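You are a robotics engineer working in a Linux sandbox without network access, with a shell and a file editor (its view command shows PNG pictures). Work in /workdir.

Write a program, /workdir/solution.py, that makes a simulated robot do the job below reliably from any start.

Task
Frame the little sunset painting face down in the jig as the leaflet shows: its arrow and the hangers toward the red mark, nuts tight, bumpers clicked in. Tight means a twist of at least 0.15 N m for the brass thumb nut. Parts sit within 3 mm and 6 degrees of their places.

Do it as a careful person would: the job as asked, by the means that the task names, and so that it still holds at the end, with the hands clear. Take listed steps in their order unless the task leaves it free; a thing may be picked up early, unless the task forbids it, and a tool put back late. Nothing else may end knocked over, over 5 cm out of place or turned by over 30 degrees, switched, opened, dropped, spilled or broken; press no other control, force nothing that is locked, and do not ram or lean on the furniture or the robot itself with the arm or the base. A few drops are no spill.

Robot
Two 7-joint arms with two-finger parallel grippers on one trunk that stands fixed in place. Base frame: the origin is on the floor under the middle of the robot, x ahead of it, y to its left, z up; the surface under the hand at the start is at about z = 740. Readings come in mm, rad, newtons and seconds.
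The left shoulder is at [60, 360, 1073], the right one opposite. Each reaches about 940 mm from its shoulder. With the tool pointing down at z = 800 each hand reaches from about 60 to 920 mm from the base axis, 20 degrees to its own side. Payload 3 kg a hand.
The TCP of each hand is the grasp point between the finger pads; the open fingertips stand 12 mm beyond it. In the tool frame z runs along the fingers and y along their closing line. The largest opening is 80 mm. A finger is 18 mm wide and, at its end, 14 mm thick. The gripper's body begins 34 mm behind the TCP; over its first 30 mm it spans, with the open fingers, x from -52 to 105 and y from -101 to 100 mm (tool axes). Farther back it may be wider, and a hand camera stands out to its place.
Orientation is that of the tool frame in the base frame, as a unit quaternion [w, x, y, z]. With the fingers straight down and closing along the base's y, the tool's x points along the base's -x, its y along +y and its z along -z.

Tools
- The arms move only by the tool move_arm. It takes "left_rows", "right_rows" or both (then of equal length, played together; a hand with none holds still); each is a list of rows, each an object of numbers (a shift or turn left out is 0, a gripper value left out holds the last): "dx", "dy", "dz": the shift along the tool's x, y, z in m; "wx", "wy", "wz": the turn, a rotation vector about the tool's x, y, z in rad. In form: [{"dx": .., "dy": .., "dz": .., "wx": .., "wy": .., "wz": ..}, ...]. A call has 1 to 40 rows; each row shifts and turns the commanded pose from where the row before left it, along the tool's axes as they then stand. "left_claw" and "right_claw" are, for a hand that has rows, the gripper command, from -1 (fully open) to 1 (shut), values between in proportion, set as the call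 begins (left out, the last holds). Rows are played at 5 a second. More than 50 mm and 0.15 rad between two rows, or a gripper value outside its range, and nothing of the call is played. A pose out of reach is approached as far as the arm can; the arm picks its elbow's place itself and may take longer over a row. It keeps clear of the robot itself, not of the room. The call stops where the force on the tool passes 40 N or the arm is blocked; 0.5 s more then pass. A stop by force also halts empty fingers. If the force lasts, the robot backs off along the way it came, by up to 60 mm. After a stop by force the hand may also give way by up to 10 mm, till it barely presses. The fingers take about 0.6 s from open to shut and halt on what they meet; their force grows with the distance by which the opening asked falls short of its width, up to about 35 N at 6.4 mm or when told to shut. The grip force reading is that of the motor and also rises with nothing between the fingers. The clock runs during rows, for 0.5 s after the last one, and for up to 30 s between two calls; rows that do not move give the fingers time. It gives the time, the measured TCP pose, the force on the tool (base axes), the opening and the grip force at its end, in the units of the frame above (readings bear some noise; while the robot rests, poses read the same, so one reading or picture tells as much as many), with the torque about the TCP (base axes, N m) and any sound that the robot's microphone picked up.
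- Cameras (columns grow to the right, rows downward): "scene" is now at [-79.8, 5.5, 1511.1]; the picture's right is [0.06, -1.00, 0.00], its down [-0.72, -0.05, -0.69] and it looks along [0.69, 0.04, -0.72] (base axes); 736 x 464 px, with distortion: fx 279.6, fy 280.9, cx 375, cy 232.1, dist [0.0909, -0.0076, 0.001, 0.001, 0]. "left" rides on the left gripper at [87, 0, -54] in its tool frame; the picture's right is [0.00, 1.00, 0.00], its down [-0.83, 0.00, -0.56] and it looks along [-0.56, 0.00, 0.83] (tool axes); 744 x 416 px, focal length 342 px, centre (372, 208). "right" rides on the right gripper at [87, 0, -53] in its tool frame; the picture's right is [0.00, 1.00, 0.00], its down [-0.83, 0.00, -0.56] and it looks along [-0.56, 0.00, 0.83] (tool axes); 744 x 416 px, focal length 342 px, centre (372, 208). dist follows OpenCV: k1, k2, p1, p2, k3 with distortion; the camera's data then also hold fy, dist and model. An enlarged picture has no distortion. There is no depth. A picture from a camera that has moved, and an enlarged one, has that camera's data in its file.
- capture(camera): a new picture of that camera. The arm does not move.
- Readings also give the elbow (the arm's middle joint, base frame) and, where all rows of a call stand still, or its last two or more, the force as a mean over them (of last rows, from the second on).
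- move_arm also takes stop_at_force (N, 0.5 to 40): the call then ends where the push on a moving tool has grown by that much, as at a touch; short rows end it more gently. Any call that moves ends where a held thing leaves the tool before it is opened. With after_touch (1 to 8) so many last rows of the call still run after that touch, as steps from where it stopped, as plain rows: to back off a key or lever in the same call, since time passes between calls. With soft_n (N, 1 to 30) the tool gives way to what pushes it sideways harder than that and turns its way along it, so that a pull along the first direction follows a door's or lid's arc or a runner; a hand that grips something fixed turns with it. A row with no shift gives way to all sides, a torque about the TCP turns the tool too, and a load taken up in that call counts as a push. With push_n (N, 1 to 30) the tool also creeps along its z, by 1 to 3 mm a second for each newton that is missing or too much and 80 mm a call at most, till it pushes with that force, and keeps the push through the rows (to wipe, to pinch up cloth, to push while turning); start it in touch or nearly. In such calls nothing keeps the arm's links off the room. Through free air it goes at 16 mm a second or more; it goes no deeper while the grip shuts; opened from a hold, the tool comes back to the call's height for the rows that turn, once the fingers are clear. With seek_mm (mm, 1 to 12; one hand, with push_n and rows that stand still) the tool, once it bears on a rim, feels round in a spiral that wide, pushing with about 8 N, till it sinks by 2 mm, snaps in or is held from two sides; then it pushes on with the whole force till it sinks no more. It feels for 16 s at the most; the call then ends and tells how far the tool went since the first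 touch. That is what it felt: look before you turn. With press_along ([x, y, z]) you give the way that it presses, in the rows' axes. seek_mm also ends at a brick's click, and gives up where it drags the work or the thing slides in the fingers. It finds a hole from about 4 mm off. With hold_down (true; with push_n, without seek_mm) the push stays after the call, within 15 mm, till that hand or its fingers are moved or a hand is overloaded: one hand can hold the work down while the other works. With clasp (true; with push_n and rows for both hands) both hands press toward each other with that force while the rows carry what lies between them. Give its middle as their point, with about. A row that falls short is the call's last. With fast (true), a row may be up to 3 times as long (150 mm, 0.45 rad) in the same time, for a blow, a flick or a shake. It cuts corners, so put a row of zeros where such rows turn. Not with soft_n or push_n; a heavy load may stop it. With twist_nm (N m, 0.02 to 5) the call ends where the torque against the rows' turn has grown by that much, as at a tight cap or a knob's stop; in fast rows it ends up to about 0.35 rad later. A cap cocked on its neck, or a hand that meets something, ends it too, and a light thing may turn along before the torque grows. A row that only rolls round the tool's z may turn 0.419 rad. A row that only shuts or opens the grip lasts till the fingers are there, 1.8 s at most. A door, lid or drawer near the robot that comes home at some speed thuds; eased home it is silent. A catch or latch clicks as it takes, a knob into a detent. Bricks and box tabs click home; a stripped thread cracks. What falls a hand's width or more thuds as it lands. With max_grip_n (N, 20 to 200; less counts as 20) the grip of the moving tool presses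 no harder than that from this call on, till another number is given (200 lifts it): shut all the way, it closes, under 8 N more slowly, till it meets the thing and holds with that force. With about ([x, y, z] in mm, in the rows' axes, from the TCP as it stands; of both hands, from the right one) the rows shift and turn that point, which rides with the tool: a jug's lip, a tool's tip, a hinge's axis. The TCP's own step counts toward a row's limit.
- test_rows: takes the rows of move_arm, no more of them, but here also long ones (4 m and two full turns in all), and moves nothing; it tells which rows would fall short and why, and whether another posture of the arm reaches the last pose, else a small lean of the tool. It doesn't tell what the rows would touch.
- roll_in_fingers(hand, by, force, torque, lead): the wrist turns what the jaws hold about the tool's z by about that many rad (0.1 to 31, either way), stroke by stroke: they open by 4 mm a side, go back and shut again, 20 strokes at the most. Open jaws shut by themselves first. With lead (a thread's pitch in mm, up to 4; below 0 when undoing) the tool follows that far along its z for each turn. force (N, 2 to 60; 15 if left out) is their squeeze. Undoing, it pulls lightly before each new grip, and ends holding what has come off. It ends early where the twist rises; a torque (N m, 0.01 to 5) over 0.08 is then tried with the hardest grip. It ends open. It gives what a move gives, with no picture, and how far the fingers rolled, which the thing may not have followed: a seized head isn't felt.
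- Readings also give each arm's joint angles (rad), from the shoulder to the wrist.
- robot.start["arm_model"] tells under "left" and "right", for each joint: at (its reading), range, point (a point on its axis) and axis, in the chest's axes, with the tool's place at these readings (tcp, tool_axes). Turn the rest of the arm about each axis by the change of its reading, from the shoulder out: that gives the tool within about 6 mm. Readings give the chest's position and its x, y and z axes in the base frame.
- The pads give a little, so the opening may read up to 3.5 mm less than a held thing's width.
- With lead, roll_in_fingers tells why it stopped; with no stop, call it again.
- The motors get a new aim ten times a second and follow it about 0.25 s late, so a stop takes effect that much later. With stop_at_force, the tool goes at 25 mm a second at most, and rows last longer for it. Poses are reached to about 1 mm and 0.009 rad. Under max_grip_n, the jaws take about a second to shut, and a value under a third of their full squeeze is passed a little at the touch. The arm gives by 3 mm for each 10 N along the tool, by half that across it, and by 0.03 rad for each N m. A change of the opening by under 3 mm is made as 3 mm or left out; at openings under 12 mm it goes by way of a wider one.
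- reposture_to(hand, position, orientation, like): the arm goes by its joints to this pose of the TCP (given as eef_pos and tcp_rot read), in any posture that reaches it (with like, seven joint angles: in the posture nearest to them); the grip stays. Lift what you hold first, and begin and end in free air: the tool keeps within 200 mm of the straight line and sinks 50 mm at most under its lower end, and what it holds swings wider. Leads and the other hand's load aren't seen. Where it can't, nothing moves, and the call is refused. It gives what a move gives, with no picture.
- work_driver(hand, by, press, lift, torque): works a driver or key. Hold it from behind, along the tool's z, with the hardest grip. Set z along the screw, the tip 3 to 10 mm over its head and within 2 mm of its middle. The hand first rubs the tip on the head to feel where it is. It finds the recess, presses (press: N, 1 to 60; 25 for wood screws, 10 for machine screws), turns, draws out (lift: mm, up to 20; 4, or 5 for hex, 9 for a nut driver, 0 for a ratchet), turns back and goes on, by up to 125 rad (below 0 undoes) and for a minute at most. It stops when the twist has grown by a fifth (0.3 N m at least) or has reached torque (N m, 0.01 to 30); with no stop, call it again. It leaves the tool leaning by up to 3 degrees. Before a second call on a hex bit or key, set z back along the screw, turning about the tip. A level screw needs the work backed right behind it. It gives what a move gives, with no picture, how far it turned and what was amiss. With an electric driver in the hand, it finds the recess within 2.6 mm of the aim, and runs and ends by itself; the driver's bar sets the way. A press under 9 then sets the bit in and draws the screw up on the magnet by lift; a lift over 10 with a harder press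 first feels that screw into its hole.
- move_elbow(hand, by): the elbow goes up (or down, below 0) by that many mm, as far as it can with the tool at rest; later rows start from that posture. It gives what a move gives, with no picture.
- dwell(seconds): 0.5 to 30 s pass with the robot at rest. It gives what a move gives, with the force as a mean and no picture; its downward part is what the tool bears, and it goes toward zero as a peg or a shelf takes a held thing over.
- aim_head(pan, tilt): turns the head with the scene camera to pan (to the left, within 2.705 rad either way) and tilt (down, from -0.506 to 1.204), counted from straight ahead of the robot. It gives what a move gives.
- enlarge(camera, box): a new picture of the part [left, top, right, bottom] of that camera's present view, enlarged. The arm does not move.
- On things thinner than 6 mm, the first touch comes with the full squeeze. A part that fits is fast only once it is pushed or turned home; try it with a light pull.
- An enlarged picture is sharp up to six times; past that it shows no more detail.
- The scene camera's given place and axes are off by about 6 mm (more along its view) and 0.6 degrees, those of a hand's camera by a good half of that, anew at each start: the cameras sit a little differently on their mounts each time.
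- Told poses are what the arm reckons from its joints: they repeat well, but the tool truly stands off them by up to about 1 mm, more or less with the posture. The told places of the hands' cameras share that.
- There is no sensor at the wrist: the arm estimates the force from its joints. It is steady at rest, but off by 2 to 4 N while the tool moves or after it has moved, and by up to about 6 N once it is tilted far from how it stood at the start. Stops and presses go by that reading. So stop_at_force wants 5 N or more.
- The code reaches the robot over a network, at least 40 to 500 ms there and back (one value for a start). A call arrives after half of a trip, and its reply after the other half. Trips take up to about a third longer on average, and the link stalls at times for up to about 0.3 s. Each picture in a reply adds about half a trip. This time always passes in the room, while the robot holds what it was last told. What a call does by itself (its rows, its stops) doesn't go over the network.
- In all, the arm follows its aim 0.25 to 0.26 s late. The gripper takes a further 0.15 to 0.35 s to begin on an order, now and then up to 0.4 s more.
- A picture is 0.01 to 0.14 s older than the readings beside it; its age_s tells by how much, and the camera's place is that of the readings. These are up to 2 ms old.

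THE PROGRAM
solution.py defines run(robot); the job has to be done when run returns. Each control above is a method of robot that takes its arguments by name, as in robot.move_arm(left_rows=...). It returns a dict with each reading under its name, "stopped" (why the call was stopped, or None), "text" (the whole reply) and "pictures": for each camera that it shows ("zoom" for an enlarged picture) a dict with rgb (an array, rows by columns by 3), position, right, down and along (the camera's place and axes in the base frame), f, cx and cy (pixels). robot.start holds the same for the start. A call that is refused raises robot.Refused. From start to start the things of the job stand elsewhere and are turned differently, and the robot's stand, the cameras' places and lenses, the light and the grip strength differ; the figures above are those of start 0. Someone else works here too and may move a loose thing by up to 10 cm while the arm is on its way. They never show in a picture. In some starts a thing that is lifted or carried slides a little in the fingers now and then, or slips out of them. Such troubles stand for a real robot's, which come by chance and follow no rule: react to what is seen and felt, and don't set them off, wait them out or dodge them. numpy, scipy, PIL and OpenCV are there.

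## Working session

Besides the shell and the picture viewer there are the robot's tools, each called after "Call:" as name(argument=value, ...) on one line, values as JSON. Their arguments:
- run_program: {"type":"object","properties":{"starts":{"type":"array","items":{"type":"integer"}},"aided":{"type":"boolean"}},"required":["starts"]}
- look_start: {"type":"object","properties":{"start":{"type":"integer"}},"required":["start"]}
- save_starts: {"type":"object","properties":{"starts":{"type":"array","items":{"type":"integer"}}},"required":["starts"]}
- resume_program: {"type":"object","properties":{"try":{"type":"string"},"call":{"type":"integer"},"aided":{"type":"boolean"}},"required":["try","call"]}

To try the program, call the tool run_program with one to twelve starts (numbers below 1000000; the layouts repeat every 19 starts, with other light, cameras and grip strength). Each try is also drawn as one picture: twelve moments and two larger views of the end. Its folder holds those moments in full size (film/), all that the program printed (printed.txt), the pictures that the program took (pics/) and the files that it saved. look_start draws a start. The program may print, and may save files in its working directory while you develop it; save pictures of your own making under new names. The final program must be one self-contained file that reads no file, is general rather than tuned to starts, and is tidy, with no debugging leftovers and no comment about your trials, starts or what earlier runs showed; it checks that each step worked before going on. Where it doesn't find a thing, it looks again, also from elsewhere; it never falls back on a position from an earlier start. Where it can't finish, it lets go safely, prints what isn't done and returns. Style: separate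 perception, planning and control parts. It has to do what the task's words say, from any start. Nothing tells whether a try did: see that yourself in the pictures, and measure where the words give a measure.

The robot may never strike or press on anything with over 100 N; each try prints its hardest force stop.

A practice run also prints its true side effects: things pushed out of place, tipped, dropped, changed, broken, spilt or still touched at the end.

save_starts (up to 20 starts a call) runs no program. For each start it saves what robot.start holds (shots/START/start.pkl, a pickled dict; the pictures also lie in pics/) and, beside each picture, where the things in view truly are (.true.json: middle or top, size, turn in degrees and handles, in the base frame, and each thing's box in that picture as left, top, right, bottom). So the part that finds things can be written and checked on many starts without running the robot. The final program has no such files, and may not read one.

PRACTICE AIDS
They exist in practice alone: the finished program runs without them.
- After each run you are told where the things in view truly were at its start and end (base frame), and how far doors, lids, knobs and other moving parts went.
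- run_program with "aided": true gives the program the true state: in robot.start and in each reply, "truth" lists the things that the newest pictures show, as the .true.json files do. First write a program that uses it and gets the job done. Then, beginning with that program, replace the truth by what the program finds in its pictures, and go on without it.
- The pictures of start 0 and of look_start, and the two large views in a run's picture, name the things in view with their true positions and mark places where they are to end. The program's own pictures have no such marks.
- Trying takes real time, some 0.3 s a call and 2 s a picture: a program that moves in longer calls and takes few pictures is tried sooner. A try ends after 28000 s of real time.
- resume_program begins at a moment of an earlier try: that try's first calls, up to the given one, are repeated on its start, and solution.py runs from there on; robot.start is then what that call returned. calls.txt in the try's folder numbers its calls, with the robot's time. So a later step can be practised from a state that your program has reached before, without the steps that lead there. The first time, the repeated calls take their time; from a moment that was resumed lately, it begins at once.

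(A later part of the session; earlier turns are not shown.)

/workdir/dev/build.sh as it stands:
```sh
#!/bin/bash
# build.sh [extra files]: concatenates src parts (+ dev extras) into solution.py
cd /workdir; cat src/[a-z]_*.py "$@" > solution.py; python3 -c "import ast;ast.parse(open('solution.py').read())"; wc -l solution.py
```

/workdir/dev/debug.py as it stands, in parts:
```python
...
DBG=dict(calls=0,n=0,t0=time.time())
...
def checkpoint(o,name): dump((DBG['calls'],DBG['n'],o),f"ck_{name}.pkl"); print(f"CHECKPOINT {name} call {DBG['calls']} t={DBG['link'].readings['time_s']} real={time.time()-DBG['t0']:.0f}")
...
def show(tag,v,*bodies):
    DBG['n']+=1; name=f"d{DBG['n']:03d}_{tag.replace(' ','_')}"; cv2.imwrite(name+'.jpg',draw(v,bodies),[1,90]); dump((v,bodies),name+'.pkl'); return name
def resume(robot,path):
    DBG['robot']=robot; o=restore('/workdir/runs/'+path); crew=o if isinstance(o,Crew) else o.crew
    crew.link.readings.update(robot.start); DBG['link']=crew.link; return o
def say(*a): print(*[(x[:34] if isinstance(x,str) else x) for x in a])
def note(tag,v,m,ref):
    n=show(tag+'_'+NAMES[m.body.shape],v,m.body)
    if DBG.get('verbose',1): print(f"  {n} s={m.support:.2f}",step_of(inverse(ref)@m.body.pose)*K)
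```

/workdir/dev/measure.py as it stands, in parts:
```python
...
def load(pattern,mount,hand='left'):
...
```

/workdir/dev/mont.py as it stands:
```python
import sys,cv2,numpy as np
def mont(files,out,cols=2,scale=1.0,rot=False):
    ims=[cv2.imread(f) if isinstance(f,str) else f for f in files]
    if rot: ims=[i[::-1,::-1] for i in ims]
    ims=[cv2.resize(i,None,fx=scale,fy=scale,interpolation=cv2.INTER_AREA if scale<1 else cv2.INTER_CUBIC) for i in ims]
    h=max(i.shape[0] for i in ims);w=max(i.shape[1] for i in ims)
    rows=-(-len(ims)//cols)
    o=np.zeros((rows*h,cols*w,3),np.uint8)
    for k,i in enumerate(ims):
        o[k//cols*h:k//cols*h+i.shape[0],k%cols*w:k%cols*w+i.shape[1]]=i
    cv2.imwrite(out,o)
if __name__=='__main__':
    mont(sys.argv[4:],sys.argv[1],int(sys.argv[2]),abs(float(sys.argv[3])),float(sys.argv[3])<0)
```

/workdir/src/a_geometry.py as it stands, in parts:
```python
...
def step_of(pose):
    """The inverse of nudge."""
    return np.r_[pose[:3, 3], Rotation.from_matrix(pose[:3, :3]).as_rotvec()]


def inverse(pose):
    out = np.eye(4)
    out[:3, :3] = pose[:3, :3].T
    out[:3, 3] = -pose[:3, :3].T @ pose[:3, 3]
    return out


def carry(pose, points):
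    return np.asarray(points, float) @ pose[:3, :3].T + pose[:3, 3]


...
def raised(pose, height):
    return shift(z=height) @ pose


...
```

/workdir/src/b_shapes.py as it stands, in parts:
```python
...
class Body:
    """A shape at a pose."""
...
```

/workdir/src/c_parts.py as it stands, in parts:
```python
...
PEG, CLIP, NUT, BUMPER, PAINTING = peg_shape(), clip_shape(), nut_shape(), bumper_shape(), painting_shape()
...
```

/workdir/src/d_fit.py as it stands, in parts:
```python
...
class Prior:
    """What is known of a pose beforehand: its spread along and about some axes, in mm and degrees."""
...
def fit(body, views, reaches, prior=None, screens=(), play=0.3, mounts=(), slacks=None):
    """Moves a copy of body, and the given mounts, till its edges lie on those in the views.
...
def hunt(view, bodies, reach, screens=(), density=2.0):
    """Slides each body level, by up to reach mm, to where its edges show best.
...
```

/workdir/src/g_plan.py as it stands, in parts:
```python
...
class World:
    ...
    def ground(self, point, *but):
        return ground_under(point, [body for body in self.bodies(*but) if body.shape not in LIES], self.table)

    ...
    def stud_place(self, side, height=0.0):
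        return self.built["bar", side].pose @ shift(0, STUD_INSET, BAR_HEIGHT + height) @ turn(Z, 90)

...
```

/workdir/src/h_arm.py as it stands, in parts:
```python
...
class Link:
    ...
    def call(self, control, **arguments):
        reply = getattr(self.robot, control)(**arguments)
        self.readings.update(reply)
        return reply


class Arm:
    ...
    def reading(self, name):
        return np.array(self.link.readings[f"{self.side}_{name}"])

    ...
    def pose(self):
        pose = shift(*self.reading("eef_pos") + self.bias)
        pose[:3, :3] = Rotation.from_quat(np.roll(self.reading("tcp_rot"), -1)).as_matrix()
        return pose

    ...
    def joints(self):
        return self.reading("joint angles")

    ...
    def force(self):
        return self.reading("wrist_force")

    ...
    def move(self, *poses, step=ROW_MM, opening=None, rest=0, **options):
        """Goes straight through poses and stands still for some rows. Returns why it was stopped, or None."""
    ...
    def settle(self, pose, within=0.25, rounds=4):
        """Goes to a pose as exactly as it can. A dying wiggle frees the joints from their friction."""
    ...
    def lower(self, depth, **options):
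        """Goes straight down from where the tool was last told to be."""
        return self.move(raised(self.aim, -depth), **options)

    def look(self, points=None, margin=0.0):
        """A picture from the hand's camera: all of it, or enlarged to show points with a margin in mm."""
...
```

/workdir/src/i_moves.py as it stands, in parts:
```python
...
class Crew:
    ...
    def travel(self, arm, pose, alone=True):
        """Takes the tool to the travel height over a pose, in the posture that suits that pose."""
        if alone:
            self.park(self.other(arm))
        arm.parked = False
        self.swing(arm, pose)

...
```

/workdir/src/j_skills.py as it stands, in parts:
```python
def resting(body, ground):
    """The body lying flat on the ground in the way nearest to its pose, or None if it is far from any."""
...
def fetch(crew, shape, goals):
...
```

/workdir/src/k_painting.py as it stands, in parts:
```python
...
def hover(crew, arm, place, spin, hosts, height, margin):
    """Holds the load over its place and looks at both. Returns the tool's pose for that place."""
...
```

Call:
resume_program(try="023_start2", call=280)

```text
start 2: the program ran to its end; ended at 676 s after 92 calls; force stops 0; side effects: none; picture: runs/024_start2/film.png
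truly, at the start (base frame, mm): hanger frame bar middle [630.0, 457.0, 760.0], turned 2.0 degrees; drilled frame bar middle [703.0, 296.0, 760.0], turned -8.0 degrees; short frame bar middle [732.0, 371.0, 760.0], turned -1.0 degrees; short frame bar middle [732.0, 552.0, 760.0], turned -23.0 degrees; yellow bow-tie peg middle [836.0, 27.0, 746.0], turned 113.0 degrees; white canvas clip middle [830.0, -59.0, 743.0], turned -72.0 degrees; yellow bow-tie peg middle [535.0, -190.0, 754.0], turned 39.0 degrees; white canvas clip middle [499.0, 80.0, 743.0], turned -108.0 degrees; yellow bow-tie peg middle [673.0, -387.0, 746.0], turned 33.0 degrees; white canvas clip middle [512.0, 19.0, 743.0], turned 159.0 degrees; yellow bow-tie peg middle [615.0, -109.0, 754.0], turned 93.0 degrees; white canvas clip middle [571.0, -183.0, 751.0], turned 171.0 degrees; little sunset painting middle [791.0, -208.0, 780.0], turned -91.0 degrees; brass thumb nut middle [509.0, 158.0, 745.0], turned -74.0 degrees; brass thumb nut middle [833.0, 72.0, 745.0], turned 10.0 degrees; brass thumb nut middle [663.0, -308.0, 753.0], turned -166.0 degrees
truly, at the end (base frame, mm): hanger frame bar middle [749.0, 106.0, 772.0], turned 90.0 degrees; drilled frame bar middle [600.0, 104.0, 772.0], turned -90.0 degrees; short frame bar middle [674.0, 205.0, 772.0], turned -180.0 degrees; short frame bar middle [674.0, 4.0, 772.0], turned 0.0 degrees; yellow bow-tie peg middle [599.0, 205.0, 766.0], turned 48.0 degrees; white canvas clip middle [674.0, 6.0, 773.0], turned 0.0 degrees; yellow bow-tie peg middle [749.0, 5.0, 766.0], turned 46.0 degrees; white canvas clip middle [748.0, 106.0, 773.0], turned 90.0 degrees; yellow bow-tie peg middle [599.0, 4.0, 766.0], turned 137.0 degrees; white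 canvas clip middle [601.0, 104.0, 773.0], turned -89.0 degrees; yellow bow-tie peg middle [749.0, 206.0, 766.0], turned 133.0 degrees; white canvas clip middle [674.0, 205.0, 773.0], turned 179.0 degrees; little sunset painting middle [675.0, 106.0, 765.0], turned 90.0 degrees; brass thumb nut middle [509.0, 158.0, 745.0], turned -74.0 degrees; brass thumb nut middle [833.0, 72.0, 745.0], turned 10.0 degrees; brass thumb nut middle [663.0, -308.0, 753.0], turned -166.0 degrees
clip right 3 [829.83 -58.78 743.89] [ -2.88   0.    13.4    0.   156.01   0.  ]
closed 13.0 14 [-0.02 -0.   -0.76]
seek [ 0.35 -0.01 -0.1 ] [-1.46  1.44  1.66 -0.45 -0.64  0.09] 1.1
001], [0.0, 1.0, 0.0], [-0.0001, 0.0, 1.0]]
head pan, tilt: [0.045, 0.799]
stopped in row 3 (right hand): it sank and bears again, or is held from two sides; the commanded pose is now the measured one
down [-1.67  1.24  1.66 -0.45 -0.64  0.09] 1.1
  d074_seated_clip s=0.92 [ 0.09  0.79 -0.08  0.4   0.04  0.22]
clip left 1 [ 571.36 -183.9   751.81] [  2.     0.    12.     0.   180.01   0.  ]
closed 12.9 14 [-0.31 -0.    0.09]
seek [-0.07  0.15 -0.13] [-0.67  0.94  0.24 -0.14  0.01 -1.1 ] 1.0

down [-0.35  1.16  1.14 -0.06 -0.07 -1.1 ] 0.8
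  d080_seated_clip s=0.92 [-1.7   1.19  1.26  0.06  1.52 -1.41]
clip left 2 [512.51  18.58 742.81] [  2.     0.    12.     0.   180.01   0.  ]
closed 12.9 14 [ 0.88 -0.    0.25]
seek [ 0.18 -0.05 -0.09] [ 0.29 -0.56  0.29 -0.13 -0.46 -0.54] 1.4

down [ 0.29 -0.54  0.99 -0.01 -0.46 -0.43] 0.5
  d086_seated_clip s=0.94 [-1.08 -0.38  1.75  0.06 -2.31  0.13]
clip left 0 [498.64  79.23 743.41] [   2.     -0.     12.   -180.01    0.      0.  ]
closed 13.2 14 [ 0.12 -0.   -0.48]
seek [-0.   -0.08  0.23] [ 0.41 -1.98  1.82  0.26 -0.55 -0.35] 0.1

down [ 0.41 -1.98  1.82  0.26 -0.55 -0.35] -0.1
  d092_seated_clip s=0.71 [ 0.   -2.11  0.86 -3.15  2.9  -0.27]
CHECKPOINT clips call 372 t=675.9 real=318
[('bumper', array([ 627., -360.,  747.]), np.float64(0.85), 91), ('nut', array([833.,  72., 747.]), np.float64(0.76), 6), ('nut', array([509., 157., 746.]), np.float64(0.75), 5), ('bumper', array([ 520., -365.,  747.]), np.float64(0.86), 91), ('nut', array([ 664., -309.,  753.]), np.float64(0.67), 4), ('nut', array([ 782., -325.,  745.]), np.float64(0.65), 1), ('bumper', array([588., 228., 773.]), np.float64(0.43), 83)]
```

```bash
cd /workdir/runs/024_start2; python3 ../../dev/mont.py /tmp/m.jpg 2 0.8 d074*.jpg d080*.jpg d086*.jpg d092*.jpg; grep -n "seek" calls.txt | cut -c1-250; sed -n '296,304p' calls.txt | cut -c1-200
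```

```text
296 517.6 s move_arm
297 520.8 s move_arm
298 528.6 s move_arm
299 529.7 s move_arm
300 531.0 s move_arm
301 532.6 s move_arm
302 532.8 s enlarge
303 534.1 s move_arm
304 537.3 s reposture_to
```

View /tmp/m.jpg

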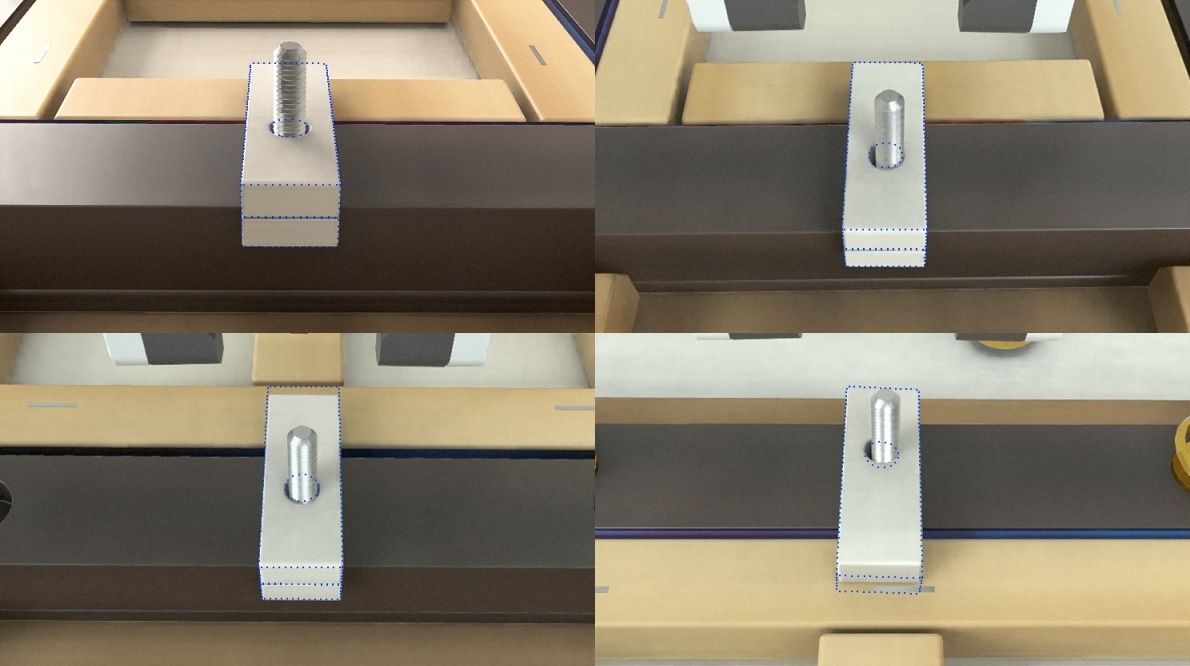

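```bash
cd /workdir; cat > dev/x9.py <<'E'
def run(robot):
    crew=resume(robot,'024_start2/ck_clips.pkl'); w=crew.world; DBG['verbose']=1
    err=lambda arm: step_of(inverse(goal)@arm.pose@held)*K
    for p in w.loose:
        if p.shape is NUT: p.pose=resting(p,w.ground(p.middle,p)).pose
    for k in range(2):
        plan=fetch(crew,NUT,{s:w.stud_place(s,16) for s in range(4) if ('nut',s) not in w.built}); arm=plan.arm; s=plan.place
        spin=inverse(w.stud_place(s,16))@plan.goal
        crew.travel(arm,plan.goal@inverse(arm.load.pose))
        tool=hover(crew,arm,lambda:w.stud_place(s),spin,[w.built['bar',s]],34,12); goal=w.stud_place(s)@spin; held=arm.load.pose
        arm.move(raised(tool,24)); arm.settle(raised(tool,23),.3); e=err(arm)
        arm.move(rest=10,push_n=4); say('push',e[[0,1,5]],err(arm),arm.force[2]); show('on',arm.look(carry(goal,NUT.corners),25))
        if k==0:
            for j in range(3):
                r=crew.link.call('move_arm',**{arm.side+'_rows':[{'wz':0.2}]*4},push_n=4); say(r['stopped'] or '',err(arm),arm.force[2],arm.reading('ft_torque'),arm.joints[6])
            arm.aim=arm.pose; show('turned',arm.look(carry(goal,NUT.corners),25))
        r=crew.link.call('roll_in_fingers',hand=arm.side,by=12,force=15,torque=0.2,lead=1.5); print({k:v for k,v in r.items() if k not in robot.start}); print(r['text'][-350:]); say(err(arm),arm.opening,arm.joints[6])
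        arm.aim=arm.pose; arm.load=None; arm.lower(-35,step=12,rest=2)
        v=arm.look(carry(goal,NUT.corners),25); g=raised(goal,12); m=fit(hunt(v,[Body(NUT,g)],8)[0][1],[v],(2,1.5,1,.7),Prior(g,(.3,.3,8),(1,1,1)),[w.built['bar',s]]); note('seated',v,m,goal)
        w.built['nut',s]=m.body
    checkpoint(crew,'nuts')
E
dev/build.sh dev/debug.py dev/x9.py
```

```text
1862 solution.py
```

Call:
resume_program(try="024_start2", call=372)

```text
start 2: the program ran to its end; ended at 865 s after 67 calls; force stops 0; side effects: none; picture: runs/025_start2/film.png
truly, at the start (base frame, mm): hanger frame bar middle [630.0, 457.0, 760.0], turned 2.0 degrees; drilled frame bar middle [703.0, 296.0, 760.0], turned -8.0 degrees; short frame bar middle [732.0, 371.0, 760.0], turned -1.0 degrees; short frame bar middle [732.0, 552.0, 760.0], turned -23.0 degrees; yellow bow-tie peg middle [836.0, 27.0, 746.0], turned 113.0 degrees; white canvas clip middle [830.0, -59.0, 743.0], turned -72.0 degrees; yellow bow-tie peg middle [535.0, -190.0, 754.0], turned 39.0 degrees; white canvas clip middle [499.0, 80.0, 743.0], turned -108.0 degrees; yellow bow-tie peg middle [673.0, -387.0, 746.0], turned 33.0 degrees; white canvas clip middle [512.0, 19.0, 743.0], turned 159.0 degrees; yellow bow-tie peg middle [615.0, -109.0, 754.0], turned 93.0 degrees; white canvas clip middle [571.0, -183.0, 751.0], turned 171.0 degrees; little sunset painting middle [791.0, -208.0, 780.0], turned -91.0 degrees; brass thumb nut middle [509.0, 158.0, 745.0], turned -74.0 degrees; brass thumb nut middle [833.0, 72.0, 745.0], turned 10.0 degrees; brass thumb nut middle [663.0, -308.0, 753.0], turned -166.0 degrees
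truly, at the end (base frame, mm): hanger frame bar middle [749.0, 105.0, 772.0], turned 90.0 degrees; drilled frame bar middle [600.0, 105.0, 772.0], turned -90.0 degrees; short frame bar middle [674.0, 205.0, 772.0], turned 180.0 degrees; short frame bar middle [674.0, 5.0, 772.0], turned 0.0 degrees; yellow bow-tie peg middle [600.0, 206.0, 766.0], turned 47.0 degrees; white canvas clip middle [675.0, 6.0, 773.0], turned 0.0 degrees; yellow bow-tie peg middle [749.0, 4.0, 766.0], turned 45.0 degrees; white canvas clip middle [749.0, 105.0, 773.0], turned 90.0 degrees; yellow bow-tie peg middle [599.0, 5.0, 766.0], turned 135.0 degrees; white canvas clip middle [601.0, 105.0, 773.0], turned -91.0 degrees; yellow bow-tie peg middle [750.0, 205.0, 766.0], turned 136.0 degrees; white canvas clip middle [675.0, 204.0, 773.0], turned -180.0 degrees; little sunset painting middle [675.0, 105.0, 765.0], turned 90.0 degrees; brass thumb nut middle [674.0, 208.0, 788.0], turned 173.0 degrees; brass thumb nut middle [833.0, 72.0, 745.0], turned 10.0 degrees; brass thumb nut middle [615.0, -276.0, 753.0], turned -165.0 degrees
21.8 [-0.1  -0.   -0.38]
  d095_load_nut s=0.91 [-0.52  0.87  0.    2.07  1.19  0.01]
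  d096_load_nut s=0.91 [-0.02  0.01 -0.    0.14  0.09  0.01]
  d097_sighted_short_bar s=0.66 [ 0.93  0.11  0.    0.   -0.    0.27]
push [ 0.01 -0.28 -0.2 ] [-0.09 -0.28 17.2   0.13 -0.03 -0.2 ] 1.2
 [  0.68  -0.07  13.8    1.06  -1.65 -46.36] 1.6 [ 0.03 -0.1  -0.01] -1.487
 [  0.62  -0.    10.92   2.21  -2.99 -92.01] 3.6 [0.25 0.04 0.15] -2.169
 [   0.85   -0.37   10.45    3.12   -4.95 -137.72] 0.6 [ 0.1  -0.01  0.04] -2.866
{'left_mean force': [0.4, 1.3, 1.88], 'right_mean force': [-0.87, 0.3, -0.29], 'fingers rolled': 12.008, 'strokes': 5}
rque: [0.05, -0.17, -0.02]
right_grip_width: 22.1
right_finger_force: 0.1
right_joint angles: [-0.419, -0.75, -0.112, 2.786, -0.089, 1.105, -0.459]
right_elbow: [-86.0, -305.0, 1360.1]
chest position: [-0.1, -0.1, 1073.0]
chest axes: [[1.0, 0.0, 0.0], [0.0, 1.0, 0.0], [0.0, 0.0, 1.0]]
head pan, tilt: [0.045, 0.799]
fingers rolled: 12.008
strokes: 5
[  -0.17   -0.38    9.87    2.63   -3.69 -105.31] 33.8 -2.297
  d100_seated_nut s=0.85 [-0.6  -0.47  7.43 -0.53 -2.35  0.1 ]
nut right 3 [ 663.87 -308.73  754.41] [ -0.    -0.    15.5  -68.89 166.31   0.  ]
  d101_examine_nut s=0.60 [-0.2   0.03 -0.   -0.    0.   -1.15]
  d102_examine_nut s=0.08 [-3.17 -2.02  0.    0.   -0.   -1.95]
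the nut is not where it was
nut right 3 [ 782.45 -325.36  746.16] [ -0.    -0.    15.5  -68.89 166.31   0.  ]
  d103_examine_nut s=0.69 [ -0.09   0.29  -0.    -0.     0.   -11.16]
  d104_examine_nut s=0.76 [ 0.44  0.66 -0.   -0.    0.    1.04]
closed 19.3 21.8 [ 0.25 -0.    0.23]
  d105_load_nut s=0.91 [-1.25 -1.26  0.   -1.87  1.87 -0.01]
  d106_load_nut s=0.92 [-0.01 -0.02 -0.   -0.11  0.11 -0.  ]
  d107_sighted_short_bar s=0.79 [-1.29  0.16  0.   -0.   -0.    0.03]
push [ 0.1   0.2  -0.15] [ 0.41  0.14 15.57  0.    0.06 -0.15] 0.6
{'left_mean force': [1.25, -0.46, 1.17], 'right_mean force': [0.63, -0.47, -0.31], 'fingers rolled': 12.008, 'strokes': 5}
_ft_torque: [0.07, 0.3, -0.1]
right_grip_width: 31.3
right_finger_force: 0.1
right_joint angles: [0.728, 0.859, -0.244, 1.515, 0.312, 0.773, 1.616]
right_elbow: [291.1, -181.1, 1219.0]
chest position: [-0.1, -0.1, 1073.0]
chest axes: [[1.0, 0.0, 0.0], [0.0, 1.0, 0.0], [0.0, 0.0, 1.0]]
head pan, tilt: [0.045, 0.799]
fingers rolled: 12.008
strokes: 5
[   0.15    2.1    14.11    4.83    5.06 -147.96] 31.3 1.616
  d109_seated_nut s=0.88 [ 0.18 -0.07  7.02  1.8  -0.87  0.03]
CHECKPOINT nuts call 439 t=865.1 real=541
```

```bash
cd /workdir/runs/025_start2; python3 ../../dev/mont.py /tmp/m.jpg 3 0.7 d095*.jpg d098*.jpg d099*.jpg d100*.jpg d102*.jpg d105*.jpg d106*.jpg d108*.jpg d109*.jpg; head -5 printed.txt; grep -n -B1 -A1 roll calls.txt
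```

```text
nut left 1 [509.39 156.97 746.16] [ -0.     0.    15.5   90.01 155.9   -0.  ]
  d093_examine_nut s=0.70 [-0.04 -0.43 -0.    0.    0.   -4.41]
  d094_examine_nut s=0.72 [ 0.4  -0.56 -0.    0.    0.   -5.85]
closed 20.7 21.8 [-0.1  -0.   -0.38]
  d095_load_nut s=0.91 [-0.52  0.87  0.    2.07  1.19  0.01]
397-397 709.0 s enlarge
398:398 757.6 s roll_in_fingers
399-399 759.2 s move_arm
--
436-436 822.8 s enlarge
437:437 863.4 s roll_in_fingers
438-438 865.1 s move_arm
```

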